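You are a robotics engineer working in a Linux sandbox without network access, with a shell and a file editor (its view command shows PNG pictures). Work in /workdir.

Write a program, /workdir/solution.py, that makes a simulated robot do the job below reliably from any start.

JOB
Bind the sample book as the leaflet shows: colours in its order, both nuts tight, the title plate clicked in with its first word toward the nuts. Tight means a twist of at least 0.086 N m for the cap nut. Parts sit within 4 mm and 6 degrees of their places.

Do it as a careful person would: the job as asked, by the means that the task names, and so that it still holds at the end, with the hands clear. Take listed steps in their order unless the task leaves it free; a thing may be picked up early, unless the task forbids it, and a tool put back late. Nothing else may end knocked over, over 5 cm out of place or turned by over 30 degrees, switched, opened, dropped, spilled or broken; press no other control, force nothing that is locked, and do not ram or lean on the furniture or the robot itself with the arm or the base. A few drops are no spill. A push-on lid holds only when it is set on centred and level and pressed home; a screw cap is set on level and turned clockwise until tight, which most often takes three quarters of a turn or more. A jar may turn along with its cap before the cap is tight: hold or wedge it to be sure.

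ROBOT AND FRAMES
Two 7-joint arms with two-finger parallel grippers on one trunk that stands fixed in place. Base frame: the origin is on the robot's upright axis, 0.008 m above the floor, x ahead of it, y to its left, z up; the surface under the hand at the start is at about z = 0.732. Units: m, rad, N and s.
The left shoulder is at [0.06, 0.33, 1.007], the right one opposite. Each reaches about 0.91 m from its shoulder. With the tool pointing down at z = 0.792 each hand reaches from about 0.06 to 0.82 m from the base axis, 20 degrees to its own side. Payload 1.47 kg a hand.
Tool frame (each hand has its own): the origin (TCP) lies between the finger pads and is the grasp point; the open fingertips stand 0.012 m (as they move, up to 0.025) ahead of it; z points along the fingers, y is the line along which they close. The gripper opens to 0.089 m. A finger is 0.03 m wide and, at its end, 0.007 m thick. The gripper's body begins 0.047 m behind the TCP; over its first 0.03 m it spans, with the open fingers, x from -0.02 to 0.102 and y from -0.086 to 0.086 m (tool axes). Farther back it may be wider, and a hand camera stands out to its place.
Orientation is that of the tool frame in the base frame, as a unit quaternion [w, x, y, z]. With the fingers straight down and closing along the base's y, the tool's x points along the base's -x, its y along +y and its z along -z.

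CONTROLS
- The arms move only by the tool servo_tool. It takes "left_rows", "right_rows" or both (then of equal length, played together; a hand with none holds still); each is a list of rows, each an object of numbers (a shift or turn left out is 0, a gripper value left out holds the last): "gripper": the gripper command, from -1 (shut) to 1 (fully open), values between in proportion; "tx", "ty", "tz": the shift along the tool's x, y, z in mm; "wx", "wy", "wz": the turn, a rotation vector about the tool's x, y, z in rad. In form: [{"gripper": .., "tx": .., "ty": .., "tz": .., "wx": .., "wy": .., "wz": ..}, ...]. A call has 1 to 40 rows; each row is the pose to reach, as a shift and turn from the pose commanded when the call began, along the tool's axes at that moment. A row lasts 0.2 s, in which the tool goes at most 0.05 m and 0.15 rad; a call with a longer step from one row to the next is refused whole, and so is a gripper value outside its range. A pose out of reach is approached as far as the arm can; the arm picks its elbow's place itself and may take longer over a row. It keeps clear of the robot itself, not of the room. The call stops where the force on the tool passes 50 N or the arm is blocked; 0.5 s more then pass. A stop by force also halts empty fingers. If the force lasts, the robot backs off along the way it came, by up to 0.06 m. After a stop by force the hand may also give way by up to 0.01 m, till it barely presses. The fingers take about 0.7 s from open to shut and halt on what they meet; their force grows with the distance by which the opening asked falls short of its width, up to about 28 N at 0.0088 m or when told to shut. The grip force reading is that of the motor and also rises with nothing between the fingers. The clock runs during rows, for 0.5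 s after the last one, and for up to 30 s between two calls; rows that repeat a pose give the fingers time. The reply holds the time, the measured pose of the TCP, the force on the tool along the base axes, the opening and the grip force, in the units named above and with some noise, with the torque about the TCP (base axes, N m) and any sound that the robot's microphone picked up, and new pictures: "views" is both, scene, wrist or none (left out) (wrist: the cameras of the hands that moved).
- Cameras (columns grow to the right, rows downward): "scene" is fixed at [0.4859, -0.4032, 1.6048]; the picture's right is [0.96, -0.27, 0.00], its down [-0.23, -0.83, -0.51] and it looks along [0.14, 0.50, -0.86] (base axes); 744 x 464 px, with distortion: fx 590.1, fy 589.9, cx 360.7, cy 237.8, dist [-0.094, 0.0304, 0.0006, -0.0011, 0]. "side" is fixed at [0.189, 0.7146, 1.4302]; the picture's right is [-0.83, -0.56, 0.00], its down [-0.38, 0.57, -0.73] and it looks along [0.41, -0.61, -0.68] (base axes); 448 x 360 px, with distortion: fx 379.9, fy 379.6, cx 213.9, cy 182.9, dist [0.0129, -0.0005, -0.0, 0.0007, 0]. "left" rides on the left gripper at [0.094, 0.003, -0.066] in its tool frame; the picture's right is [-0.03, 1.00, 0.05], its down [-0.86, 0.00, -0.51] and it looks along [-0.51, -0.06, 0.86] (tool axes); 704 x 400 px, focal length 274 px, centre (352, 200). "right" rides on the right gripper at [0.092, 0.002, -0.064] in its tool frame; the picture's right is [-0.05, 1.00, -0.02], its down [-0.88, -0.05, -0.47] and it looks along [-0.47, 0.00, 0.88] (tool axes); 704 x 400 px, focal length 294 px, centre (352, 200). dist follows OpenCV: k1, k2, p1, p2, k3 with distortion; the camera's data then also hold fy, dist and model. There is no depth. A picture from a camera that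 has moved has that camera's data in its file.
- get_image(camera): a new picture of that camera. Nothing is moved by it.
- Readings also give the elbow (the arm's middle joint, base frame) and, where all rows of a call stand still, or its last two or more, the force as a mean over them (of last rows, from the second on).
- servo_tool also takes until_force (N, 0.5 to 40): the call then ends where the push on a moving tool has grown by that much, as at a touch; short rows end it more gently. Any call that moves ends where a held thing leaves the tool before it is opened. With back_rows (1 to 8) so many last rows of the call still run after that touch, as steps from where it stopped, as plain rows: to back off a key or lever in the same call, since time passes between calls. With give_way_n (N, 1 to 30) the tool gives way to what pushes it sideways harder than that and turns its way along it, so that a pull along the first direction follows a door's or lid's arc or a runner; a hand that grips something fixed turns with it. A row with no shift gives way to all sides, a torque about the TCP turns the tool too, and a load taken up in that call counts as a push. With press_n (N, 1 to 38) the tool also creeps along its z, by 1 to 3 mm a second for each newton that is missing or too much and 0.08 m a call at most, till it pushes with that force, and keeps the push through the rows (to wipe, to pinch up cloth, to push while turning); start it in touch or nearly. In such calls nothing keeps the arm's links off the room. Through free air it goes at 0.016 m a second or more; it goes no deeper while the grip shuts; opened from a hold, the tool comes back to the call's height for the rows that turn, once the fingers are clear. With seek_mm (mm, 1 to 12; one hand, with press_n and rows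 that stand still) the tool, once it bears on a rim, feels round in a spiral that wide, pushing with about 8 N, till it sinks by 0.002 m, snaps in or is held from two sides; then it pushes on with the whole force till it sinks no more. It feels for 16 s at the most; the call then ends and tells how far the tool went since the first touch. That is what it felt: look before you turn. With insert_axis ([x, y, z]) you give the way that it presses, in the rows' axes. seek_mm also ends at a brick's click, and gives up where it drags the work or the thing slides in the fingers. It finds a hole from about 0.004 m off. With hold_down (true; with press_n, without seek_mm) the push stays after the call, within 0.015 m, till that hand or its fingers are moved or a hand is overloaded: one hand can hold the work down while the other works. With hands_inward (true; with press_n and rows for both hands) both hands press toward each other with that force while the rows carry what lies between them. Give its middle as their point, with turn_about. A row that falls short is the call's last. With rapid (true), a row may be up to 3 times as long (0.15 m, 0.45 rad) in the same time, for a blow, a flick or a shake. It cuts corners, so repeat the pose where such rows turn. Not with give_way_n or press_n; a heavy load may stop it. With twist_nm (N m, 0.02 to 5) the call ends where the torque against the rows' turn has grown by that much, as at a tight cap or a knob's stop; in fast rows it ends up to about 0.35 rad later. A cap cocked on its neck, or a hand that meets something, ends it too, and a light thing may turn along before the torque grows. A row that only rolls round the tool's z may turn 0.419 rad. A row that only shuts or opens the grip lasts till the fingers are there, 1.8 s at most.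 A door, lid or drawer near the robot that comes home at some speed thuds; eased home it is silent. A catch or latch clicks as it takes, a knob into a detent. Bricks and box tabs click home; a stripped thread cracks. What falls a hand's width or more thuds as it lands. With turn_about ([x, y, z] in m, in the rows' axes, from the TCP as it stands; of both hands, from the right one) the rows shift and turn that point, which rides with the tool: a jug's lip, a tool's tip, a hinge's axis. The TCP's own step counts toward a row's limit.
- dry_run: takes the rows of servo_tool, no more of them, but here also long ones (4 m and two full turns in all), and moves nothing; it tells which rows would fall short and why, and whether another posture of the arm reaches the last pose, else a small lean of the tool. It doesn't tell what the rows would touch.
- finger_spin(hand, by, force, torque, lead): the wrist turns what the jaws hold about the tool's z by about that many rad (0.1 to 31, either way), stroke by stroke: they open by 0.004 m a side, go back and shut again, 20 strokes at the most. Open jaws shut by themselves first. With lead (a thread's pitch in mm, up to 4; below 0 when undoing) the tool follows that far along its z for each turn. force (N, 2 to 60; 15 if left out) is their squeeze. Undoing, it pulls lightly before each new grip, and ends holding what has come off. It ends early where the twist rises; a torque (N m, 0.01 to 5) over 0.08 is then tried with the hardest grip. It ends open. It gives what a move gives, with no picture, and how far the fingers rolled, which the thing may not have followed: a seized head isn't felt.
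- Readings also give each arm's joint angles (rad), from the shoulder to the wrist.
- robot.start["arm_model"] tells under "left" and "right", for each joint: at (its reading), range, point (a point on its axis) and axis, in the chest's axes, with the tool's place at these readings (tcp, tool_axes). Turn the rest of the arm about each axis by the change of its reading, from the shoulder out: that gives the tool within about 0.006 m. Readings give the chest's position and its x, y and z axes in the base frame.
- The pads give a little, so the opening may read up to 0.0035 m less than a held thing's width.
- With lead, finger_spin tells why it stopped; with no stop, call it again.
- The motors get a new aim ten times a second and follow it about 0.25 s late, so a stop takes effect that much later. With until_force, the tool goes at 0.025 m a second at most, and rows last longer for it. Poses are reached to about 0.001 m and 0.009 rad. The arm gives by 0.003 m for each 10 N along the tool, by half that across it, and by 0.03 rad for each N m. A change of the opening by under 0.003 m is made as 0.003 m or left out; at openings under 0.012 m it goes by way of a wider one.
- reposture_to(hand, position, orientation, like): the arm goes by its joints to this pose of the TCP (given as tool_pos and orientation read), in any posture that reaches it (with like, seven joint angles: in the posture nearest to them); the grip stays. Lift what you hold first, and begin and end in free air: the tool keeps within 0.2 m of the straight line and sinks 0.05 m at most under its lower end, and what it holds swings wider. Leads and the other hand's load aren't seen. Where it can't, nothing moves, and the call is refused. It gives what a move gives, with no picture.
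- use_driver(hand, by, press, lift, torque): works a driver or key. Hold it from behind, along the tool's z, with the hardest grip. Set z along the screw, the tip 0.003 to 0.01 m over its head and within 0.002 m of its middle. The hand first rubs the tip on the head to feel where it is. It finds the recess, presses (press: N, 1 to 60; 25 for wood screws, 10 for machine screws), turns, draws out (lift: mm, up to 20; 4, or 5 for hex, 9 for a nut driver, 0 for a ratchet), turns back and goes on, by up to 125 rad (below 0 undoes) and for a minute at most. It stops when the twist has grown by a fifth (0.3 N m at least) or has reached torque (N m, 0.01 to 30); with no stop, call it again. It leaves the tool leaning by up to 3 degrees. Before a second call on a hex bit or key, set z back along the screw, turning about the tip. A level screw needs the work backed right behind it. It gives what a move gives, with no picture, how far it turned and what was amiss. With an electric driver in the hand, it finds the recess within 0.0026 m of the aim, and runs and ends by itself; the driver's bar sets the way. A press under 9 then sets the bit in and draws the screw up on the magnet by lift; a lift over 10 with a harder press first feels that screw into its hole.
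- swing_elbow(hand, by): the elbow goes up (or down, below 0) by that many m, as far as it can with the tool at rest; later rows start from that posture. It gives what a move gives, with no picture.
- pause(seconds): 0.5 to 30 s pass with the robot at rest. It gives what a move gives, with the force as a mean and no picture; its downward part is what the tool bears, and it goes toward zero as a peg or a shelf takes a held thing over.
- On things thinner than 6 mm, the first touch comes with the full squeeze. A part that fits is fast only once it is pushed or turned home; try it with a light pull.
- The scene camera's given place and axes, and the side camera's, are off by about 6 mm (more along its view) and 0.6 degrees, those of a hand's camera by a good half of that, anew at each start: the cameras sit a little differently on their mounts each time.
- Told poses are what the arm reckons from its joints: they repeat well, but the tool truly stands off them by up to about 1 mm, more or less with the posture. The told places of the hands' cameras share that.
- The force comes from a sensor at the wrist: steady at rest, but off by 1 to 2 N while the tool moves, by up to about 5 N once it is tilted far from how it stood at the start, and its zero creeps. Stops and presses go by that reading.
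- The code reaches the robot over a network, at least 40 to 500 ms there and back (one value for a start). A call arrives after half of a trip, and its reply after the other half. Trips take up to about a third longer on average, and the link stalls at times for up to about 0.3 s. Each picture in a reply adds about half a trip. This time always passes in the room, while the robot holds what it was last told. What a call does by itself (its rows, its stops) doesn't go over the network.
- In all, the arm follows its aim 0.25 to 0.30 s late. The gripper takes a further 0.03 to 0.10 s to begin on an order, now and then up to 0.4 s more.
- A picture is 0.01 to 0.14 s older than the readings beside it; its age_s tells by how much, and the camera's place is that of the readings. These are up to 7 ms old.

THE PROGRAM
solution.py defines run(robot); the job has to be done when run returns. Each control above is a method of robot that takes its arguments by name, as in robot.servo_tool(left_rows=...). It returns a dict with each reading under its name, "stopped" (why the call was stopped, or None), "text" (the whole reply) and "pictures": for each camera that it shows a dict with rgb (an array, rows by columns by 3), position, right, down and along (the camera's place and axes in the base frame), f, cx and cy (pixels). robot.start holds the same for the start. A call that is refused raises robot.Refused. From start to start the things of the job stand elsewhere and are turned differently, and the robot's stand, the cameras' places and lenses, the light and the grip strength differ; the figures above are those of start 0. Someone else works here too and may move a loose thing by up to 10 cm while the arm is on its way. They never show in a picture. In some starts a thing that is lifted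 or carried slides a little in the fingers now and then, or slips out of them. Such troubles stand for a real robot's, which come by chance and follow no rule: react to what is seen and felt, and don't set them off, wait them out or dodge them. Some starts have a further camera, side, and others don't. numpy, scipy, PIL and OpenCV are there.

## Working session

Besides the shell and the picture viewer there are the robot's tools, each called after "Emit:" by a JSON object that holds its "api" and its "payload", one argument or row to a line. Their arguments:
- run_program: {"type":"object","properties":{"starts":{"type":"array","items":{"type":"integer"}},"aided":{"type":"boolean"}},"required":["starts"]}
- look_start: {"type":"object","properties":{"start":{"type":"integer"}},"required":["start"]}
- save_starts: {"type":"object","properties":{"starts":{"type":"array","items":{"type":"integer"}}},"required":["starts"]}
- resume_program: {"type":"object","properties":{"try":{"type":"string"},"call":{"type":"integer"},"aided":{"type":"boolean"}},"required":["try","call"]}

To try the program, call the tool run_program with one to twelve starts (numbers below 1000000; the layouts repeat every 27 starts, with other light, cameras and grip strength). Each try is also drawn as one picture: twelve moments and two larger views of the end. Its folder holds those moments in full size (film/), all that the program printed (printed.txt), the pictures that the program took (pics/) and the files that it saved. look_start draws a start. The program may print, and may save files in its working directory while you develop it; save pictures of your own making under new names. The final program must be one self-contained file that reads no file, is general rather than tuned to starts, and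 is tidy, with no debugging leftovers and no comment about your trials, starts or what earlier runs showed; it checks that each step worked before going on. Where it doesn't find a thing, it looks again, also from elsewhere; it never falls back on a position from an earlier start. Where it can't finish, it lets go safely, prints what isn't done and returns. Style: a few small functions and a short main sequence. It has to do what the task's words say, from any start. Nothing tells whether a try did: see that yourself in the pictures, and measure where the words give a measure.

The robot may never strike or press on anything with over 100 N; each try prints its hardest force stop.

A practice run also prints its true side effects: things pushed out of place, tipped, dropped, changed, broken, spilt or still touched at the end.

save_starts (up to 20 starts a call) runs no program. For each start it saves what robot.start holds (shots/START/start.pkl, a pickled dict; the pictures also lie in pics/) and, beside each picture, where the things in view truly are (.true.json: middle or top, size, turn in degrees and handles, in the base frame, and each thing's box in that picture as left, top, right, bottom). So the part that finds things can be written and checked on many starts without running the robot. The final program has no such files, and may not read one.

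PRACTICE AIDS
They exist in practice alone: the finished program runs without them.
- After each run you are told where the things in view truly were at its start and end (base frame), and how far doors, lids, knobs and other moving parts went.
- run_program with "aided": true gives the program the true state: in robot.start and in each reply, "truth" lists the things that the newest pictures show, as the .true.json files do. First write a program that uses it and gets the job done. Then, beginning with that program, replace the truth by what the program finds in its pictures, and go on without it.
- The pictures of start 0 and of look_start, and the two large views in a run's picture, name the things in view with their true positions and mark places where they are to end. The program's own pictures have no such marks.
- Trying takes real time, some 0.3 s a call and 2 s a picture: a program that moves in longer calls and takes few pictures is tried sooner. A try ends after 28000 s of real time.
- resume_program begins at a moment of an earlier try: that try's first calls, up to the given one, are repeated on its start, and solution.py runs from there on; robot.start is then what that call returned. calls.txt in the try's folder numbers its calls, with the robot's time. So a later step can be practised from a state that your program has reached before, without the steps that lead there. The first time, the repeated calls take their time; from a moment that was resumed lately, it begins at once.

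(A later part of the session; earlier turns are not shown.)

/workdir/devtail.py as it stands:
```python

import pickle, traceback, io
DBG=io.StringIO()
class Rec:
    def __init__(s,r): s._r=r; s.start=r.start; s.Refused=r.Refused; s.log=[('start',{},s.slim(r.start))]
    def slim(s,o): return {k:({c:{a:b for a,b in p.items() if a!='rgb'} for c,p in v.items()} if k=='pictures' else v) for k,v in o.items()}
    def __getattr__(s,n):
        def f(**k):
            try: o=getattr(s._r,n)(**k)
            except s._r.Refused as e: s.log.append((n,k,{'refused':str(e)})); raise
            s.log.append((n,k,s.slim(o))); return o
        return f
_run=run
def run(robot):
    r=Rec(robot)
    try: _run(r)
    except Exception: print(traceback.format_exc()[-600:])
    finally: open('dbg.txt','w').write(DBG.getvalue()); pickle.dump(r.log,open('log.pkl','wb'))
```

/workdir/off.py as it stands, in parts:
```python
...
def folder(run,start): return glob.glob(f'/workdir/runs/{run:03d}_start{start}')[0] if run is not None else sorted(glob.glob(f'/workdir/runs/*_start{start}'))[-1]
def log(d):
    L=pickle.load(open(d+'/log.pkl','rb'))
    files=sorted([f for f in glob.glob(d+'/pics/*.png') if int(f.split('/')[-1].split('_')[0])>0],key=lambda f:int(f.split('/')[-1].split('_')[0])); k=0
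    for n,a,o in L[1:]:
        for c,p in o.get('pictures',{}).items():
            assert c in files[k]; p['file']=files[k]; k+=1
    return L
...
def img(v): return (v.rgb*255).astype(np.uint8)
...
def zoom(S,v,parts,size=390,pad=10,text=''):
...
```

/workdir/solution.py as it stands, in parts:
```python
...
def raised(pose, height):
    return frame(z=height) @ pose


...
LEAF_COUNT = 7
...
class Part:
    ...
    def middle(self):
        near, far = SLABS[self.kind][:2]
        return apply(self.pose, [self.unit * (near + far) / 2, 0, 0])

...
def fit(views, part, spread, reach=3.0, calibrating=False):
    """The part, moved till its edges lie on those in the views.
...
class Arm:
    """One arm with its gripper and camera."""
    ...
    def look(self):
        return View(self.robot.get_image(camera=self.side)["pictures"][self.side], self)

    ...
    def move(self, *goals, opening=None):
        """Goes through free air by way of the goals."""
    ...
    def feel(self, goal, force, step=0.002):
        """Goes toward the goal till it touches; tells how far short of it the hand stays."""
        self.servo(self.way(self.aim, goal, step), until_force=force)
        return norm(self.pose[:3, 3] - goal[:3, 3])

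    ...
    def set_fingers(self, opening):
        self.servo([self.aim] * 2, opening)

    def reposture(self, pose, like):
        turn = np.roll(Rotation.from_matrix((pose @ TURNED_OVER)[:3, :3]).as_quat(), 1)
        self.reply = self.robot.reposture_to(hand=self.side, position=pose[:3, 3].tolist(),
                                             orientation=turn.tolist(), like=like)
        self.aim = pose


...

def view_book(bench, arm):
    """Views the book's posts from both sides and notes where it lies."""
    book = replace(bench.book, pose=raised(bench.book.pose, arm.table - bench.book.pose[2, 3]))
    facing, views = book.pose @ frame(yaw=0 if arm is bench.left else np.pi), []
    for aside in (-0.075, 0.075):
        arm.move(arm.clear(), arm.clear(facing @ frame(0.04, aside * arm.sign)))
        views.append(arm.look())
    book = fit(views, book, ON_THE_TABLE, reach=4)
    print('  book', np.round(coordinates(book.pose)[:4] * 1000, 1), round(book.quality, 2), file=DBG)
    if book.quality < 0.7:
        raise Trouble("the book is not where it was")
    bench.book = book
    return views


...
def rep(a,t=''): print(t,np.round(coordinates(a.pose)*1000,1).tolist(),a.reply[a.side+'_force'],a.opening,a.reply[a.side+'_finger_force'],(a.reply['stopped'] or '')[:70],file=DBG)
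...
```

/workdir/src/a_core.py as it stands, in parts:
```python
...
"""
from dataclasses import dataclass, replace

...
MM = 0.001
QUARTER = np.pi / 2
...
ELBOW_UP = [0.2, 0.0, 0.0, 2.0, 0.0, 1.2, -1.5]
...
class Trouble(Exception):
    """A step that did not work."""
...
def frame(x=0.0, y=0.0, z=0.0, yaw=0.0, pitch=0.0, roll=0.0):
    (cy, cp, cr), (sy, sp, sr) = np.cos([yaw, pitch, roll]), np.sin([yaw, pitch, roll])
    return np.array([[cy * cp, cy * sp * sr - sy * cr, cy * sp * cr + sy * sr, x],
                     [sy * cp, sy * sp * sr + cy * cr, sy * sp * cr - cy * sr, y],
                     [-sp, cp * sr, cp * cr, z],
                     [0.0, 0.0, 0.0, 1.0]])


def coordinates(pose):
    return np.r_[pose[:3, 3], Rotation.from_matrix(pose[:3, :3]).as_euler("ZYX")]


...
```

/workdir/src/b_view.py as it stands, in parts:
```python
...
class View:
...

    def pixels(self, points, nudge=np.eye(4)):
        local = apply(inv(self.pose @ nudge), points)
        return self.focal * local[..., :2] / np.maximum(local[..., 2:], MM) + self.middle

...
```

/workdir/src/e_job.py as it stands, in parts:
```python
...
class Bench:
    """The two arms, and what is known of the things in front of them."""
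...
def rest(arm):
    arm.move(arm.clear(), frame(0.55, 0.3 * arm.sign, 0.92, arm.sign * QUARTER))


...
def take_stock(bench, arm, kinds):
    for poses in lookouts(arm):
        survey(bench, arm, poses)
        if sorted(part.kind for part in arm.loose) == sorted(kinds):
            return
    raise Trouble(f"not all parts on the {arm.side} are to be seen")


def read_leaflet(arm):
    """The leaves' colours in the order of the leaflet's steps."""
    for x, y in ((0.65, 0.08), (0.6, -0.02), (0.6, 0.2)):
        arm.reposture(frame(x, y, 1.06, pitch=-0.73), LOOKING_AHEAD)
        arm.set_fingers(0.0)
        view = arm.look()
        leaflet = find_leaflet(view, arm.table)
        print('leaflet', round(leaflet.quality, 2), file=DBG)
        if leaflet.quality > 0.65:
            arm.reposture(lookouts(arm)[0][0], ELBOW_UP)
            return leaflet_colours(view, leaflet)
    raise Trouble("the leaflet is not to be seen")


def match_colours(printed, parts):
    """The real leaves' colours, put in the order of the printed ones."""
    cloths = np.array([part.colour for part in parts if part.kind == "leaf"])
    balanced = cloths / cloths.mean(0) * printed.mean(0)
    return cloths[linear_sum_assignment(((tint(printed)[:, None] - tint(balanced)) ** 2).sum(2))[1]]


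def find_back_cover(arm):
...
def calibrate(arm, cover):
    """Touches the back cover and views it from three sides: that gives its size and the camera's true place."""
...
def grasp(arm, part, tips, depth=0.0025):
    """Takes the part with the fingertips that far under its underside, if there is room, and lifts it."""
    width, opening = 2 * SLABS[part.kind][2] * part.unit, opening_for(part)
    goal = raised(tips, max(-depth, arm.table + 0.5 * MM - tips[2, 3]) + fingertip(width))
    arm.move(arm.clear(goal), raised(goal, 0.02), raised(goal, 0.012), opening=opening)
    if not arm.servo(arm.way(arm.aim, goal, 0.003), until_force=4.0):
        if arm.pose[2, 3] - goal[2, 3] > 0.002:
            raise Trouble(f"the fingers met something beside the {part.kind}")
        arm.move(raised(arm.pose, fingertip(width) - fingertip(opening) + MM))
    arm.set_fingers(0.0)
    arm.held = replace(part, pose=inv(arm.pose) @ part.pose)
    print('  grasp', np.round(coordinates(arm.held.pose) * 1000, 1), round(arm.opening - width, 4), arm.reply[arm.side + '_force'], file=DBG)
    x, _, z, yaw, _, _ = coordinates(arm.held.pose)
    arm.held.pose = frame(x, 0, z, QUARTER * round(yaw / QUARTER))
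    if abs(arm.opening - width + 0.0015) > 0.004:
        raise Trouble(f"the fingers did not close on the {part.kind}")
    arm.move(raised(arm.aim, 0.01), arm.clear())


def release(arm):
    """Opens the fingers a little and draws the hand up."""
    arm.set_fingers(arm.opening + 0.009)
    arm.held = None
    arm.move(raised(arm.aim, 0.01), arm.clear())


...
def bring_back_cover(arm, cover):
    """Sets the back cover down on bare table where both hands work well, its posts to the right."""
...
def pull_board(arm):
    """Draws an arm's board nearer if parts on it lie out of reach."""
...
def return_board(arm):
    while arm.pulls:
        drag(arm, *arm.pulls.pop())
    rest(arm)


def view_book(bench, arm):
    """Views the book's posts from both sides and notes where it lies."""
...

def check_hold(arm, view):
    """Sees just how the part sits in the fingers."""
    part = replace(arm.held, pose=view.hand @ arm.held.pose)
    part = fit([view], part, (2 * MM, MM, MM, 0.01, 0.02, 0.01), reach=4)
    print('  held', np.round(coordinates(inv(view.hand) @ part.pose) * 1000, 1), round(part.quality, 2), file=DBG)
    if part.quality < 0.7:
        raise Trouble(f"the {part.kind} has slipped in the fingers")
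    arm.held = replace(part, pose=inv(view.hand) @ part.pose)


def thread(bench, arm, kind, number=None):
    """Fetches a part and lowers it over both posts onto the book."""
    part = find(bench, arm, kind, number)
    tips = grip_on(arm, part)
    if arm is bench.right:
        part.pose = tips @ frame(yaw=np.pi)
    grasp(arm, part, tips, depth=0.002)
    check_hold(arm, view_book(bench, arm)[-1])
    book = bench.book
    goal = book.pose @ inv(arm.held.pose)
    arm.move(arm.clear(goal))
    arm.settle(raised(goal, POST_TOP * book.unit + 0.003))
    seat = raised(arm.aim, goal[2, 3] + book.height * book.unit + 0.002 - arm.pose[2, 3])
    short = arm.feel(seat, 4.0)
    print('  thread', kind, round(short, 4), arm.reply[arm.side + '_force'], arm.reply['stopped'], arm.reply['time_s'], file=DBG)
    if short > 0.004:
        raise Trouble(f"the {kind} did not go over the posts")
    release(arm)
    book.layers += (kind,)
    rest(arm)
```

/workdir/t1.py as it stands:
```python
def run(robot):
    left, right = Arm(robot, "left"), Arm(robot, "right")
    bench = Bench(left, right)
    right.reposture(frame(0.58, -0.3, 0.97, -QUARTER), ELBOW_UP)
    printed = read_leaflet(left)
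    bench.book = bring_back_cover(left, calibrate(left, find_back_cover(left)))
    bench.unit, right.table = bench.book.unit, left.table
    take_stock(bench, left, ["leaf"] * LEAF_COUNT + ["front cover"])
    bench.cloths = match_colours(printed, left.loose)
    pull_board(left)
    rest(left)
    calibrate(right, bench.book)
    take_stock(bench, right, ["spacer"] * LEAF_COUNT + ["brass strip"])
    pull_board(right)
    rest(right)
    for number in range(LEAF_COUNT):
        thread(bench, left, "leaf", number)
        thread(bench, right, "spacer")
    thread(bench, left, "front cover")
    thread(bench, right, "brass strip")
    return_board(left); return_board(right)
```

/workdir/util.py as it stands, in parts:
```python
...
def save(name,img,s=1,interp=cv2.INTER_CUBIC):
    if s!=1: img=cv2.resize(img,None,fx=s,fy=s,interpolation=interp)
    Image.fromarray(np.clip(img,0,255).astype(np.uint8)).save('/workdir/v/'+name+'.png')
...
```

Emit:
{"api": "resume_program", "payload": {
  "try": "010_start1",
  "call": 24
}}

```text
start 1: the program ran to its end; ended at 64 s after 19 calls; force stops 0; side effects: book back is still touched; picture: runs/011_start1/film.png
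truly, at the start (base frame, m): back cover middle [0.58, 0.079, 0.767], turned 142.0 degrees; green sample leaf middle [0.684, 0.254, 0.761], turned 75.0 degrees; spacer middle [0.701, -0.055, 0.76], turned -81.0 degrees; red sample leaf middle [0.548, 0.443, 0.761], turned 61.0 degrees; spacer middle [0.699, -0.103, 0.76], turned -100.0 degrees; blue sample leaf middle [0.708, 0.418, 0.761], turned -93.0 degrees; spacer middle [0.696, -0.147, 0.76], turned -101.0 degrees; yellow sample leaf middle [0.603, 0.263, 0.761], turned -112.0 degrees; spacer middle [0.681, -0.202, 0.76], turned -107.0 degrees; purple sample leaf middle [0.625, 0.429, 0.761], turned 70.0 degrees; spacer middle [0.785, -0.061, 0.76], turned -96.0 degrees; orange sample leaf middle [0.781, 0.409, 0.761], turned -98.0 degrees; spacer middle [0.781, -0.106, 0.76], turned -65.0 degrees; black sample leaf middle [0.53, 0.273, 0.761], turned 62.0 degrees; spacer middle [0.771, -0.156, 0.76], turned 95.0 degrees; front cover middle [0.766, 0.248, 0.761], turned -106.0 degrees
truly, at the end (base frame, m): back cover middle [0.581, 0.078, 0.803], turned 142.0 degrees; green sample leaf middle [0.684, 0.254, 0.761], turned 75.0 degrees; spacer middle [0.701, -0.055, 0.76], turned -81.0 degrees; red sample leaf middle [0.548, 0.443, 0.761], turned 61.0 degrees; spacer middle [0.699, -0.103, 0.76], turned -100.0 degrees; blue sample leaf middle [0.708, 0.418, 0.761], turned -93.0 degrees; spacer middle [0.696, -0.147, 0.76], turned -101.0 degrees; yellow sample leaf middle [0.603, 0.263, 0.761], turned -112.0 degrees; spacer middle [0.681, -0.202, 0.76], turned -107.0 degrees; purple sample leaf middle [0.625, 0.429, 0.761], turned 70.0 degrees; spacer middle [0.785, -0.061, 0.76], turned -96.0 degrees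; orange sample leaf middle [0.781, 0.409, 0.761], turned -98.0 degrees; spacer middle [0.781, -0.106, 0.76], turned -65.0 degrees; black sample leaf middle [0.53, 0.273, 0.761], turned 62.0 degrees; spacer middle [0.771, -0.156, 0.76], turned 95.0 degrees; front cover middle [0.766, 0.248, 0.761], turned -106.0 degrees
```

```bash
cd /workdir && d=$(ls -d runs/* | tail -1); echo $d; cat $d/dbg.txt; ls $d/pics | tail -12 | tr '\n' ' '; python -c "
from off import *
F=sorted(glob.glob('$d/pics/*left.png'))[-5:]
save('a',tile([np.array(Image.open(f))[100:,140:560,:3] for f in F],3))"
```

```text
runs/011_start1
touch [583.4, 75.7, 761.5, 2477.2, -0.7, -1.9] [0.1, 0.1, 0.1] 0.062 0.2 stopped in row 17 (left hand): the force on the tool changed by as muc
 [583.0, 75.7, 763.9, 2477.2, -1.3, -3.8] [-0.1, -0.3, -0.5] 0.062 0.0 
0.056 [583.0, 75.7, 764.0, 2477.2, -1.3, -3.8] [-0.2, -0.4, -0.5] 0.056 0.1 
0.052 [583.0, 75.7, 764.1, 2477.2, -1.3, -3.8] [0.0, -0.3, -0.2] 0.0528 1.4 
0.047 [583.3, 75.6, 764.8, 2477.2, -1.3, -3.8] [-1.3, 0.1, 2.0] 0.0472 2.3 
0.04 [583.6, 75.3, 765.2, 2477.2, 1.2, -2.5] [-0.9, -0.1, 2.6] 0.042 5.1 
0.0 [583.8, 75.2, 766.2, 2477.2, 1.2, -2.5] [-0.4, 0.5, 2.9] 0.0308 24.3 
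 [583.7, 75.5, 762.7, 2477.2, 1.2, -2.5] [-0.2, -0.4, -0.4] 0.062 0.0 
0.056 [583.7, 75.5, 762.8, 2477.2, 1.2, -2.5] [-0.2, -0.4, -0.2] 0.056 0.6 
0.052 [584.0, 75.3, 763.2, 2477.2, 1.2, -2.5] [-0.5, -0.7, 1.1] 0.0528 1.8 
0.047 [583.7, 74.9, 764.2, 2477.9, 4.4, 0.6] [0.1, -1.9, 2.6] 0.0476 2.6 
0.04 [583.6, 76.1, 764.8, 2479.8, 1.9, -0.6] [-1.5, -0.4, 4.9] 0.0416 6.3 
0.0 [584.8, 76.1, 765.8, 2481.6, 1.9, -0.6] [-1.7, 0.8, 5.0] 0.0312 25.1 
 [583.3, 76.1, 801.4, 2481.6, 1.9, -0.6] [0.1, -0.4, -0.8] 0.0308 23.2 
038_left.json 038_left.png 043_left.json 043_left.png 048_left.json 048_left.png 052_left.json 052_left.png 055_left.json 055_left.png 
```

View /workdir/v/a.png

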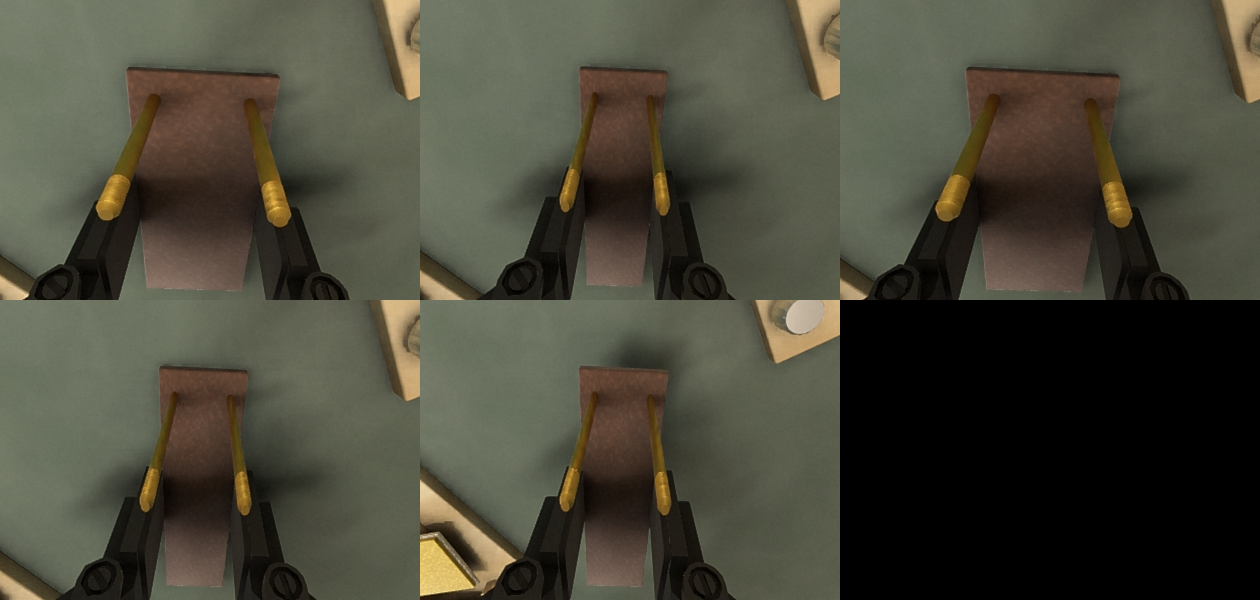

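```bash
cd /workdir && python - <<'E'
p='src/e_job.py'; s=open(p).read()
s=s.replace('''    arm.set_fingers(0.0)
    arm.held =''','''    arm.set_fingers(width - 0.002)
    arm.held =''').replace("round(arm.opening - width, 4), arm","round(arm.opening - width, 4), arm.reply[arm.side + '_finger_force'], arm")
s=s.replace('''    short = arm.feel(seat, 4.0)
''','''    arm.feel(raised(arm.aim, -0.010), 4.0, 0.0015)
    check_hold(arm, arm.look())
    short = arm.feel(seat, 4.0, 0.004)
''').replace('''    release(arm)
    book.layers''','''    release(arm)
    arm.look()
    book.layers''')
open(p,'w').write(s)
p='devtail.py'; s=open(p).read()
s=s.replace("print(traceback.format_exc()[-600:])","print(repr(e)[:200],[(f.name,f.lineno) for f in traceback.extract_tb(e.__traceback__)][1:])").replace("except Exception:","except Exception as e:")
open(p,'w').write(s)
E
cat src/*.py t1.py devtail.py > solution.py
```

```text
(no output)
```

Emit:
{"api": "run_program", "payload": {
  "starts": [1]
}}

```text
start 1: the program ran to its end; ended at 273 s after 159 calls; force stops 0; side effects: book spacer is still touched; book spine board was pushed out of place; picture: runs/012_start1/film.png
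truly, at the start (base frame, m): back cover middle [0.58, 0.079, 0.767], turned 142.0 degrees; green sample leaf middle [0.684, 0.254, 0.761], turned 75.0 degrees; spacer middle [0.701, -0.055, 0.76], turned -81.0 degrees; red sample leaf middle [0.548, 0.443, 0.761], turned 61.0 degrees; spacer middle [0.699, -0.103, 0.76], turned -100.0 degrees; blue sample leaf middle [0.708, 0.418, 0.761], turned -93.0 degrees; spacer middle [0.696, -0.147, 0.76], turned -101.0 degrees; yellow sample leaf middle [0.603, 0.263, 0.761], turned -112.0 degrees; spacer middle [0.681, -0.202, 0.76], turned -107.0 degrees; purple sample leaf middle [0.625, 0.429, 0.761], turned 70.0 degrees; spacer middle [0.785, -0.061, 0.76], turned -96.0 degrees; orange sample leaf middle [0.781, 0.409, 0.761], turned -98.0 degrees; spacer middle [0.781, -0.106, 0.76], turned -65.0 degrees; black sample leaf middle [0.53, 0.273, 0.761], turned 62.0 degrees; spacer middle [0.771, -0.156, 0.76], turned 95.0 degrees; front cover middle [0.766, 0.248, 0.761], turned -106.0 degrees
truly, at the end (base frame, m): back cover middle [0.39, 0.033, 0.767], turned 90.0 degrees; green sample leaf middle [0.39, 0.032, 0.747], turned 90.0 degrees; spacer middle [0.62, -0.054, 0.76], turned -81.0 degrees; red sample leaf middle [0.39, 0.032, 0.752], turned 90.0 degrees; spacer middle [0.617, -0.101, 0.76], turned -100.0 degrees; blue sample leaf middle [0.681, 0.417, 0.761], turned -94.0 degrees; spacer middle [0.315, -0.061, 0.839], turned -90.0 degrees; yellow sample leaf middle [0.574, 0.264, 0.761], turned -113.0 degrees; spacer middle [0.39, -0.02, 0.748], turned -90.0 degrees; purple sample leaf middle [0.599, 0.43, 0.761], turned 69.0 degrees; spacer middle [0.704, -0.06, 0.76], turned -97.0 degrees; orange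 sample leaf middle [0.754, 0.407, 0.761], turned -100.0 degrees; spacer middle [0.699, -0.105, 0.76], turned -66.0 degrees; black sample leaf middle [0.501, 0.275, 0.761], turned 61.0 degrees; spacer middle [0.69, -0.155, 0.76], turned 95.0 degrees; front cover middle [0.737, 0.246, 0.761], turned -107.0 degrees
Trouble('the spacer has slipped in the fingers') [('run', 818), ('thread', 784), ('check_hold', 773)]
```

```bash
cd /workdir && d=$(ls -d runs/* | tail -1); echo $d; head -70 $d/dbg.txt | cut -c1-170
```

```text
runs/012_start1
leaflet 0.86
calib left 0.7415 [-1.3 -2.6 -2.6 -0.9 -3.  -5.6] 1.0104 0.87 [0.5803 0.0789 0.7415]
  grasp [-49.2  -0.  -22.4  -0.4   1.9  -0.7] -0.0014 0.6 [-0.3, -0.2, 0.7]
survey left [('le', 0.98), ('le', 0.98), ('le', 0.98), ('le', 0.98), ('le', 0.98), ('le', 0.97), ('le', 0.96)]
survey left [('le', 0.99), ('le', 0.98), ('le', 0.97), ('le', 0.97), ('le', 0.96), ('le', 0.96), ('le', 0.96), ('fr', 0.92)]
room 0.013477117084624166
drag -0.032623460592156255 [  0.4  27.8  -0.2  -1.4  -1.4 -15.5] [1.6, -0.7, 12.7] None
drag [  0.4  27.8  -0.2  -1.4  -1.4 -15.5] [1.7, -0.6, 12.6] None
drag [ 0.   4.5 -9.   1.4 -0.  14.1] [0.1, -0.4, 0.0] None
calib right 0.7415 [-0.1 -2.5  3.1 -1.2 -2.1 -8.8] 1.0107 0.88 [0.3888 0.0327 0.7415]
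survey right [('br', 0.98), ('sp', 0.97), ('sp', 0.96), ('sp', 0.96), ('sp', 0.95), ('sp', 0.95), ('sp', 0.95), ('sp', 0.92)]
room 0.005832210368351784
drag -0.08629342390892046 [ -1.8 -81.1  -0.1   0.    4.2  15.6] [2.6, 1.2, 10.9] None
drag [ -1.8 -81.1  -0.1   0.    4.2  15.6] [2.7, 1.1, 10.7] None
drag [  1.7  -4.2  -9.6  -1.4  -2.8 -14.1] [-0.1, -0.3, 0.2] None
found leaf 0 [0.6541 0.2539 0.7579] 74.2 0.97
  grasp [-48.8   0.5 -20.   -4.1   0.    0. ] -0.0001 17.6 [0.0, 0.0, 0.2]
  book [ 389.5  -20.2  741.5 1572.6] 0.88
  held [-49.1  -0.1 -18.8  -3.7  26.    0.3] 0.87
   settle [ 0.4  0.7 -0.1 -5.9 -4.8  1.1]
   settle [ 0.1  0.1 -0.1 -0.2 -6.2  2.5]
  held [-49.3   0.1 -18.7  -4.6  24.8   0.4] 0.78
  thread leaf 0.0011 [0.2, -0.2, 0.7] None 185.6
found spacer None [ 0.5985 -0.2001  0.758 ] 72.6 0.93
  grasp [-4.0000e-01  4.0000e-01 -1.9200e+01  3.1385e+03  1.2000e+00 -1.6000e+00] -0.0001 18.7 [0.2, -0.2, 0.0]
  book [ 389.   -20.5  741.5 1576.8] 0.87
  held [ 2.0000e-01  2.0000e-01 -1.9400e+01  3.1416e+03  8.7000e+00 -4.0000e-01] 0.71
   settle [-0.9  0.3  0.6 -1.   0.2  2.4]
   settle [-0.1  0.7 -0.7 -5.3 -1.2  1. ]
   settle [-0.1  0.6  0.2 -1.  -1.2  1. ]
   settle [-0.4 -0.6  0.2 -1.1 -2.6 -0.5]
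  held [ 2.0000e-01  0.0000e+00 -1.9300e+01  3.1408e+03  1.0100e+01 -1.4000e+00] 0.7
  thread spacer 0.0011 [-0.1, 0.1, 0.2] None 219.4
found leaf 1 [0.5216 0.4451 0.7583] 59.8 0.95
  grasp [-48.4   0.3 -19.8  -3.9  -1.7  -1. ] -0.0001 17.6 [-0.1, -0.2, -0.3]
  book [ 389.9  -20.2  741.5 1574.2] 0.88
  held [-48.3   0.3 -19.7  -1.8  -7.4   3.7] 0.93
   settle [ 0.3  0.9  0.5 -3.4  0.3  0.6]
   settle [ 0.   0.7  0.  -3.4 -1.1  2. ]
   settle [ 0.2 -0.1 -0.3  5.1 -2.5  3.4]
   settle [-0.1 -0.3 -0.2  2.3 -3.9  2. ]
  held [-47.9   0.1 -19.7  -7.7 -10.6   2.6] 0.79
  thread leaf 0.001 [0.2, -0.5, -0.8] None 252.7
found spacer None [ 0.6134 -0.1459  0.7581] 78.9 0.93
  grasp [-3.0000e-01  6.0000e-01 -1.9000e+01  3.1416e+03  1.3000e+00 -1.5000e+00] -0.0001 16.8 [0.1, -0.2, 0.6]
  book [ 389.9  -20.2  741.5 1580.4] 0.86
  held [-2.0000e-01  2.0000e-01 -1.9100e+01 -3.1397e+03  9.9000e+00  2.3000e+00] 0.69
```

```bash
cd /workdir && cat >> off.py <<'E'
class End(BaseException): pass
def replay(d,src=None,hook=None):
    """runs the run's own program (or src) on its log; returns module, list of (caller, call no, views, guess, result)"""
    import importlib.util, io
    L=log(d); spec=importlib.util.spec_from_file_location('rp',src or d+'/solution.py'); S=importlib.util.module_from_spec(spec); sys.modules['rp']=S; spec.loader.exec_module(S)
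    class R:
        start=L[0][2]; i=0
        class Refused(Exception): pass
        def __getattr__(s,n):
            def f(**k):
                s.i+=1
                if s.i>=len(L) or L[s.i][0]!=n: print('replay ends at',s.i,'of',len(L)); raise End
                o=L[s.i][2]
                if 'refused' in o: raise s.Refused(o['refused'])
                return dict(o,pictures={c:dict(p,rgb=np.array(Image.open(p['file']).convert('RGB'))) for c,p in o.get('pictures',{}).items()})
            return f
    r=R(); F=[]; fit=S.fit; look=S.Arm.look; S.V={}
    def fit2(views,part,*a,**k):
        o=fit(views,part,*a,**k); f=sys._getframe(1); names=[]
        while f and len(names)<5: names.append(f.f_code.co_name); f=f.f_back
        F.append((' '.join(names),r.i,views,S.replace(part),S.replace(o))); return o
    def look2(a): v=look(a); S.V[r.i]=v; return v
    S.fit=fit2; S.Arm.look=look2; S.DBG=io.StringIO()
    if hook: hook(S)
    try: getattr(S,'_run',S.run)(r)
    except End: pass
    except S.Trouble as e: print('trouble',e)
    S.fit=fit
    return S,F
E
cat > /tmp/t.py <<'E'
import sys; sys.path.insert(0,'/workdir')
from off import *
S,F=replay(folder(None,1))
H=[f for f in F if f[0].startswith('check_hold')]; B=[f for f in F if f[0].startswith('view_book')]
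save('a',tile([zoom(S,f[2][0],[f[4]],text=str(f[1])) for f in H[:4]]+[zoom(S,v,[f[4]],text=str(f[1])) for f in B for v in f[2]],4))
save('b',tile([img(v) for v in B[0][2]+B[1][2]]+[img(S.V[[k for k in S.V if k>H[i][1]][0]]) for i in (1,3)],3),0.75)
E
python /tmp/t.py
```

```text
trouble the spacer has slipped in the fingers
```

View /workdir/v/a.png

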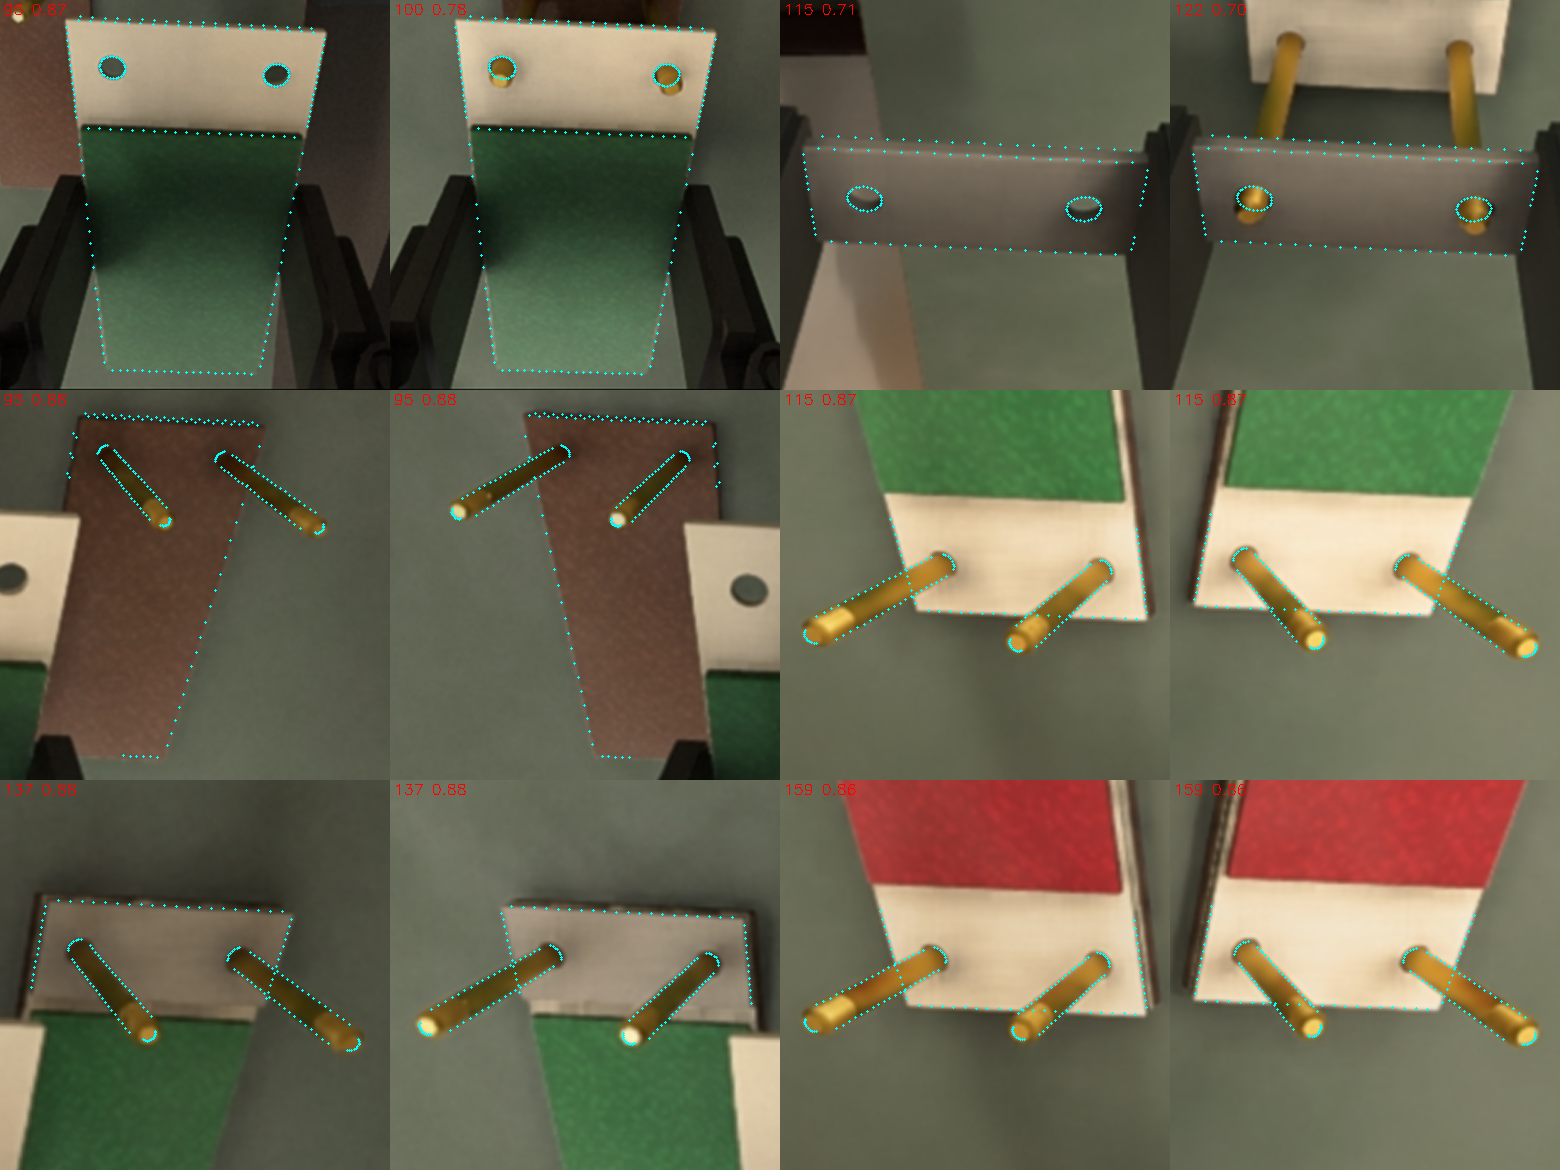

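View /workdir/v/b.png

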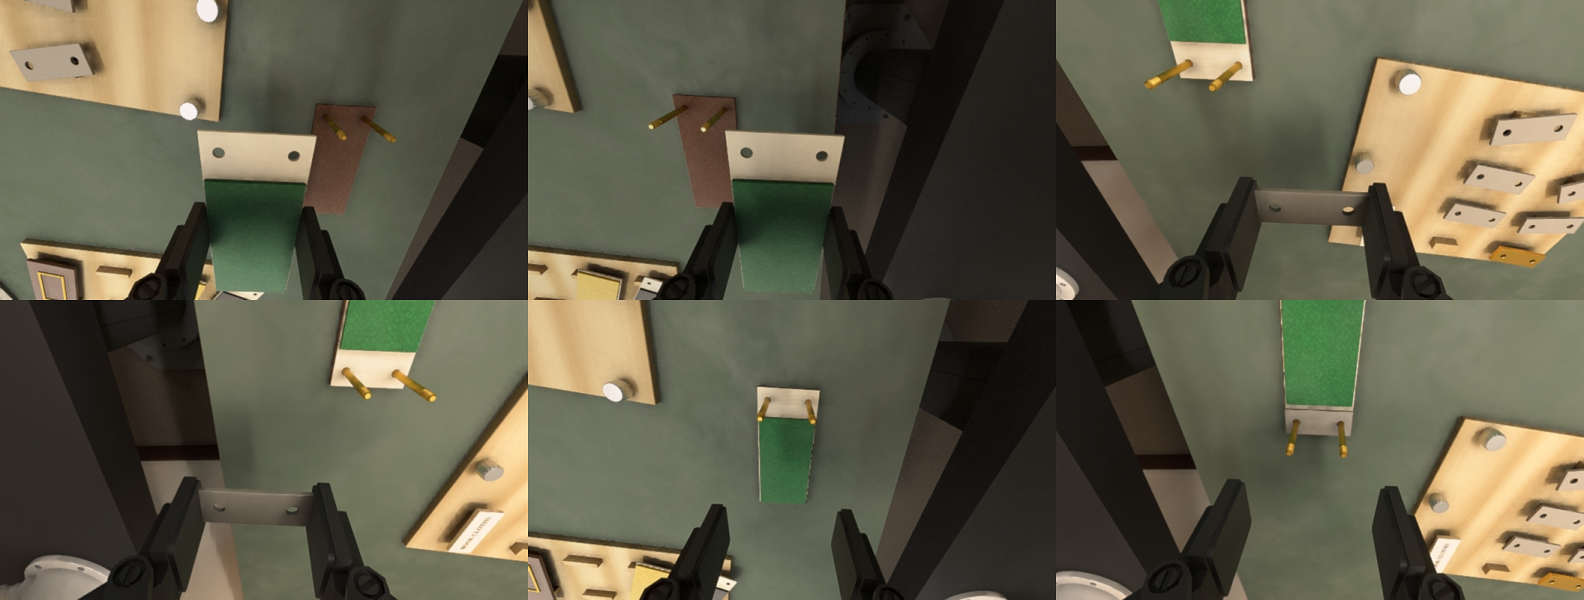

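```bash
cd /workdir && python - <<'E'
p='src/e_job.py'; s=open(p).read()
a=s.index("def check_hold"); b=s.index("def thread")
s=s[:a]+'''def check_hold(arm, views):
    """Sees just how the part sits in the fingers; tells how far its holes have shifted."""
    part = fit([view.from_hand() for view in views], arm.held, (2 * MM, MM, MM, 0.01, 0.02, 0.01), reach=4)
    print('  held', np.round(coordinates(part.pose) * 1000, 1), round(part.quality, 2), file=DBG)
    if part.quality < 0.5:
        raise Trouble(f"the {part.kind} has slipped in the fingers")
    arm.held = part


'''+s[b:]
s=s.replace("check_hold(arm, view_book(bench, arm)[-1])","check_hold(arm, view_book(bench, arm))").replace("check_hold(arm, arm.look())","check_hold(arm, [arm.look()])")
s=s.replace("depth=0.002)","depth=0.0035)").replace("book.height * book.unit + 0.002","book.height * book.unit + 0.003")
open(p,'w').write(s)
p='src/b_view.py'; s=open(p).read()
s=s.replace('''    def pixels(''','''    def from_hand(self):
        """The same view, placed in the hand's frame."""
        view = copy(self)
        view.told, view.hand = inv(self.hand) @ self.told, np.eye(4)
        return view

    def pixels(''')
open(p,'w').write(s)
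p='src/a_core.py'; s=open(p).read()
s=s.replace("from dataclasses","from copy import copy\nfrom dataclasses")
open(p,'w').write(s)
p='devtail.py'; s=open(p).read()
s=s.replace("DBG=io.StringIO()","DBG=io.StringIO(); np.set_printoptions(suppress=True,linewidth=200)\ndef rep(a,t=''): print(t,np.round(coordinates(a.pose)*1000,1).tolist(),a.reply[a.side+'_force'],a.reply[a.side+'_wrist_torque'][2],a.opening,a.reply[a.side+'_finger_force'],(a.reply['stopped'] or '')[:170],file=DBG)")
open(p,'w').write(s)
E
cat > t2.py <<'E'
def run(robot):
    left, right = Arm(robot, "left"), Arm(robot, "right")
    bench = Bench(left, right)
    right.reposture(frame(0.58, -0.3, 0.97, -QUARTER), ELBOW_UP)
    printed = read_leaflet(left)
    c0=find_back_cover(left)
    bench.book = bring_back_cover(left, calibrate(left, c0))
    bench.unit, right.table = bench.book.unit, left.table
    if abs(c0.middle[1]-0.079)<0.02:
        take_stock(bench, left, ["leaf"] * LEAF_COUNT + ["front cover"])
        bench.cloths = match_colours(printed, left.loose)
        pull_board(left)
    rest(left)
    calibrate(right, bench.book)
    if abs(c0.middle[1]-0.079)>0.02:
        for x,y in ([(0.495,-0.218),(0.573,-0.092),(0.551,-0.182)] if c0.middle[1]>0.1 else [(0.549,-0.115)]):
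            for yaw in (-1.0,-2.6,-4.2):
                for dx in (0.06,0.015):
                    right.move(frame(x,y,right.table+0.06,yaw)@frame(dx),opening=0.05); right.look()
                print(right.reply['right_elbow'],right.reply['right_joint angles'],file=DBG)
        return
    take_stock(bench, right, ["spacer"] * LEAF_COUNT + ["brass strip"])
    pull_board(right)
    rest(right)
    for number in range(LEAF_COUNT):
        thread(bench, left, "leaf", number)
        thread(bench, right, "spacer")
    thread(bench, left, "front cover")
    thread(bench, right, "brass strip")
    return_board(left); return_board(right)
E
cat src/*.py t2.py devtail.py > solution.py
```

```text
(no output)
```

Emit:
{"api": "run_program", "payload": {
  "starts": [1,24,10]
}}

```text
start 1: the program ran to its end; ended at 175 s after 95 calls; force stops 0; side effects: book leaf green is still touched; book spine board was pushed out of place; picture: runs/013_start1/film.png
truly, at the start (base frame, m): back cover middle [0.58, 0.079, 0.767], turned 142.0 degrees; green sample leaf middle [0.684, 0.254, 0.761], turned 75.0 degrees; spacer middle [0.701, -0.055, 0.76], turned -81.0 degrees; red sample leaf middle [0.548, 0.443, 0.761], turned 61.0 degrees; spacer middle [0.699, -0.103, 0.76], turned -100.0 degrees; blue sample leaf middle [0.708, 0.418, 0.761], turned -93.0 degrees; spacer middle [0.696, -0.147, 0.76], turned -101.0 degrees; yellow sample leaf middle [0.603, 0.263, 0.761], turned -112.0 degrees; spacer middle [0.681, -0.202, 0.76], turned -107.0 degrees; purple sample leaf middle [0.625, 0.429, 0.761], turned 70.0 degrees; spacer middle [0.785, -0.061, 0.76], turned -96.0 degrees; orange sample leaf middle [0.781, 0.409, 0.761], turned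 -98.0 degrees; spacer middle [0.781, -0.106, 0.76], turned -65.0 degrees; black sample leaf middle [0.53, 0.273, 0.761], turned 62.0 degrees; spacer middle [0.771, -0.156, 0.76], turned 95.0 degrees; front cover middle [0.766, 0.248, 0.761], turned -106.0 degrees
truly, at the end (base frame, m): back cover middle [0.399, 0.032, 0.767], turned 89.0 degrees; green sample leaf middle [0.314, 0.026, 0.841], turned 90.0 degrees; spacer middle [0.619, -0.056, 0.76], turned -81.0 degrees; red sample leaf middle [0.521, 0.443, 0.761], turned 61.0 degrees; spacer middle [0.616, -0.103, 0.76], turned -100.0 degrees; blue sample leaf middle [0.681, 0.418, 0.761], turned -93.0 degrees; spacer middle [0.613, -0.148, 0.76], turned -101.0 degrees; yellow sample leaf middle [0.577, 0.263, 0.761], turned -112.0 degrees; spacer middle [0.598, -0.202, 0.76], turned -107.0 degrees; purple sample leaf middle [0.599, 0.429, 0.761], turned 70.0 degrees; spacer middle [0.702, -0.062, 0.76], turned -96.0 degrees; orange sample leaf middle [0.754, 0.409, 0.761], turned -98.0 degrees; spacer middle [0.698, -0.107, 0.76], turned -65.0 degrees; black sample leaf middle [0.504, 0.273, 0.761], turned 62.0 degrees; spacer middle [0.689, -0.156, 0.76], turned 95.0 degrees; front cover middle [0.74, 0.248, 0.761], turned -106.0 degrees
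Trouble('the book is not where it was') [('run', 832), ('thread', 790), ('view_book', 769)]

start 24: the program ran to its end; ended at 122 s after 76 calls; force stops 0; side effects: none; picture: runs/013_start24/film.png
truly, at the start (base frame, m): back cover middle [0.576, 0.136, 0.777], turned 155.0 degrees; green sample leaf middle [0.579, 0.452, 0.77], turned 71.0 degrees; spacer middle [0.631, -0.046, 0.767], turned -118.0 degrees; red sample leaf middle [0.716, 0.281, 0.77], turned 92.0 degrees; spacer middle [0.632, -0.1, 0.767], turned 98.0 degrees; blue sample leaf middle [0.476, 0.315, 0.77], turned 78.0 degrees; spacer middle [0.635, -0.158, 0.767], turned -105.0 degrees; yellow sample leaf middle [0.639, 0.296, 0.77], turned -97.0 degrees; spacer middle [0.635, -0.21, 0.767], turned 72.0 degrees; purple sample leaf middle [0.563, 0.306, 0.77], turned 80.0 degrees; spacer middle [0.714, -0.052, 0.767], turned 70.0 degrees; orange sample leaf middle [0.504, 0.464, 0.77], turned 62.0 degrees; spacer middle [0.721, -0.1, 0.767], turned -113.0 degrees; black sample leaf middle [0.737, 0.434, 0.77], turned -95.0 degrees; spacer middle [0.719, -0.156, 0.767], turned 68.0 degrees; front cover middle [0.66, 0.442, 0.77], turned 81.0 degrees
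truly, at the end (base frame, m): back cover middle [0.389, 0.034, 0.777], turned 90.0 degrees; green sample leaf middle [0.579, 0.452, 0.77], turned 71.0 degrees; spacer middle [0.631, -0.046, 0.767], turned -118.0 degrees; red sample leaf middle [0.716, 0.281, 0.77], turned 92.0 degrees; spacer middle [0.632, -0.1, 0.767], turned 98.0 degrees; blue sample leaf middle [0.476, 0.315, 0.77], turned 78.0 degrees; spacer middle [0.635, -0.158, 0.767], turned -105.0 degrees; yellow sample leaf middle [0.639, 0.296, 0.77], turned -97.0 degrees; spacer middle [0.635, -0.21, 0.767], turned 72.0 degrees; purple sample leaf middle [0.563, 0.306, 0.77], turned 80.0 degrees; spacer middle [0.714, -0.052, 0.767], turned 70.0 degrees; orange sample leaf middle [0.504, 0.464, 0.77], turned 62.0 degrees; spacer middle [0.721, -0.1, 0.767], turned -113.0 degrees; black sample leaf middle [0.737, 0.434, 0.77], turned -95.0 degrees; spacer middle [0.719, -0.156, 0.767], turned 68.0 degrees; front cover middle [0.66, 0.442, 0.77], turned 81.0 degrees

start 10: the program ran to its end; ended at 43 s after 23 calls; force stops 0; side effects: none; picture: runs/013_start10/film.png
truly, at the start (base frame, m): back cover middle [0.636, -0.015, 0.773], turned 141.0 degrees; green sample leaf middle [0.558, 0.207, 0.765], turned 66.0 degrees; spacer middle [0.616, -0.162, 0.764], turned 113.0 degrees; red sample leaf middle [0.75, 0.321, 0.765], turned 73.0 degrees; spacer middle [0.739, -0.299, 0.764], turned 111.0 degrees; blue sample leaf middle [0.825, 0.291, 0.765], turned 83.0 degrees; spacer middle [0.639, -0.258, 0.764], turned 77.0 degrees; yellow sample leaf middle [0.631, 0.178, 0.765], turned 77.0 degrees; spacer middle [0.647, -0.31, 0.764], turned -85.0 degrees; purple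 sample leaf middle [0.704, 0.164, 0.765], turned 84.0 degrees; spacer middle [0.71, -0.145, 0.764], turned -118.0 degrees; orange sample leaf middle [0.783, 0.138, 0.765], turned 71.0 degrees; spacer middle [0.714, -0.199, 0.764], turned -73.0 degrees; black sample leaf middle [0.674, 0.338, 0.765], turned -104.0 degrees; spacer middle [0.722, -0.248, 0.764], turned -46.0 degrees; front cover middle [0.599, 0.354, 0.765], turned 67.0 degrees
truly, at the end (base frame, m): back cover middle [0.636, -0.015, 0.773], turned 141.0 degrees; green sample leaf middle [0.558, 0.207, 0.765], turned 66.0 degrees; spacer middle [0.616, -0.162, 0.764], turned 113.0 degrees; red sample leaf middle [0.75, 0.321, 0.765], turned 73.0 degrees; spacer middle [0.739, -0.299, 0.764], turned 111.0 degrees; blue sample leaf middle [0.825, 0.291, 0.765], turned 83.0 degrees; spacer middle [0.639, -0.258, 0.764], turned 77.0 degrees; yellow sample leaf middle [0.631, 0.178, 0.765], turned 77.0 degrees; spacer middle [0.647, -0.31, 0.764], turned -85.0 degrees; purple sample leaf middle [0.704, 0.164, 0.765], turned 84.0 degrees; spacer middle [0.71, -0.145, 0.764], turned -118.0 degrees; orange sample leaf middle [0.783, 0.138, 0.765], turned 71.0 degrees; spacer middle [0.714, -0.199, 0.764], turned -73.0 degrees; black sample leaf middle [0.674, 0.338, 0.765], turned -104.0 degrees; spacer middle [0.722, -0.248, 0.764], turned -46.0 degrees; front cover middle [0.599, 0.354, 0.765], turned 67.0 degrees
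Trouble('the back cover is not to be seen') [('run', 812), ('find_back_cover', 600)]
```

```bash
cd /workdir; cat runs/013_start{24,10}/dbg.txt; grep -E "calib|thread|drag|book" runs/013_start1/dbg.txt | cut -c1-120 | paste - - | tail -22
```

```text
leaflet 0.87
calib left 0.7498 [ 1.9  0.9 -6.7 -2.6 -2.2  4.7] 1.0231 0.88 [0.5761 0.1365 0.7498]
  grasp [-49.4  -0.2 -23.1   5.   -2.8  -3.5] -0.0028 1.3 [-0.1, -0.2, 0.8]
calib right 0.7503 [-2.4  2.6 -1.  -1.1 -3.   7.4] 1.0401 0.87 [0.3892 0.0341 0.7503]
[0.17, -0.3211, 1.2831] [-0.035, 0.206, 0.257, 2.292, -0.091, 0.653, -1.859]
[0.154, -0.314, 1.289] [0.086, 0.148, 0.157, 2.365, -0.044, 0.627, -0.271]
[0.1589, -0.3029, 1.286] [0.255, 0.176, 0.03, 2.328, -0.012, 0.635, 1.347]
[0.2591, -0.311, 1.2279] [-0.03, 0.578, 0.506, 1.799, -0.361, 0.857, -1.499]
[0.2329, -0.279, 1.244] [0.216, 0.475, 0.239, 1.892, -0.162, 0.791, 0.002]
[0.225, -0.242, 1.2381] [0.504, 0.504, -0.045, 1.831, 0.026, 0.806, 1.501]
[0.2229, -0.3371, 1.256] [-0.197, 0.417, 0.49, 2.032, -0.29, 0.756, -1.676]
[0.2032, -0.312, 1.267] [0.028, 0.333, 0.267, 2.112, -0.133, 0.714, -0.166]
[0.2032, -0.2841, 1.264] [0.305, 0.354, 0.021, 2.065, -0.019, 0.726, 1.389]
leaflet 0.9
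calib left 0.7415 [-1.2 -2.5 -2.6 -1.3 -3.3 -4.9] 1.0101 0.88 [0.5803 0.0789 0.7415]	drag -0.0329135772294623 [  0.   26.   -0.1   0.   -0.  -19.8] [5.7, -0.2, 10.7] None
drag [  0.   26.   -0.1   0.   -0.  -19.8] [5.6, -0.1, 10.8] None	drag [ 0.3  6.1 -9.9  0.   1.4 18.4] [0.0, -0.1, -0.5] None
calib right 0.7414 [-0.6 -2.1  2.   0.7  0.5 -6.7] 1.0163 0.88 [0.3991 0.0319 0.7414]	drag -0.0867028357717272 [ -0.4 -80.1  -0.   -2.8  -0.   19.8] [4.2, -0.2, 11.3] None
drag [ -0.4 -80.1  -0.   -2.8  -0.   19.8] [3.7, -0.3, 11.7] None	drag [  0.2  -5.9 -11.4   2.7   2.9 -19.8] [-0.4, -0.5, 0.2] None
  book [ 391.   -20.5  741.5 1592.4] 0.19	
```

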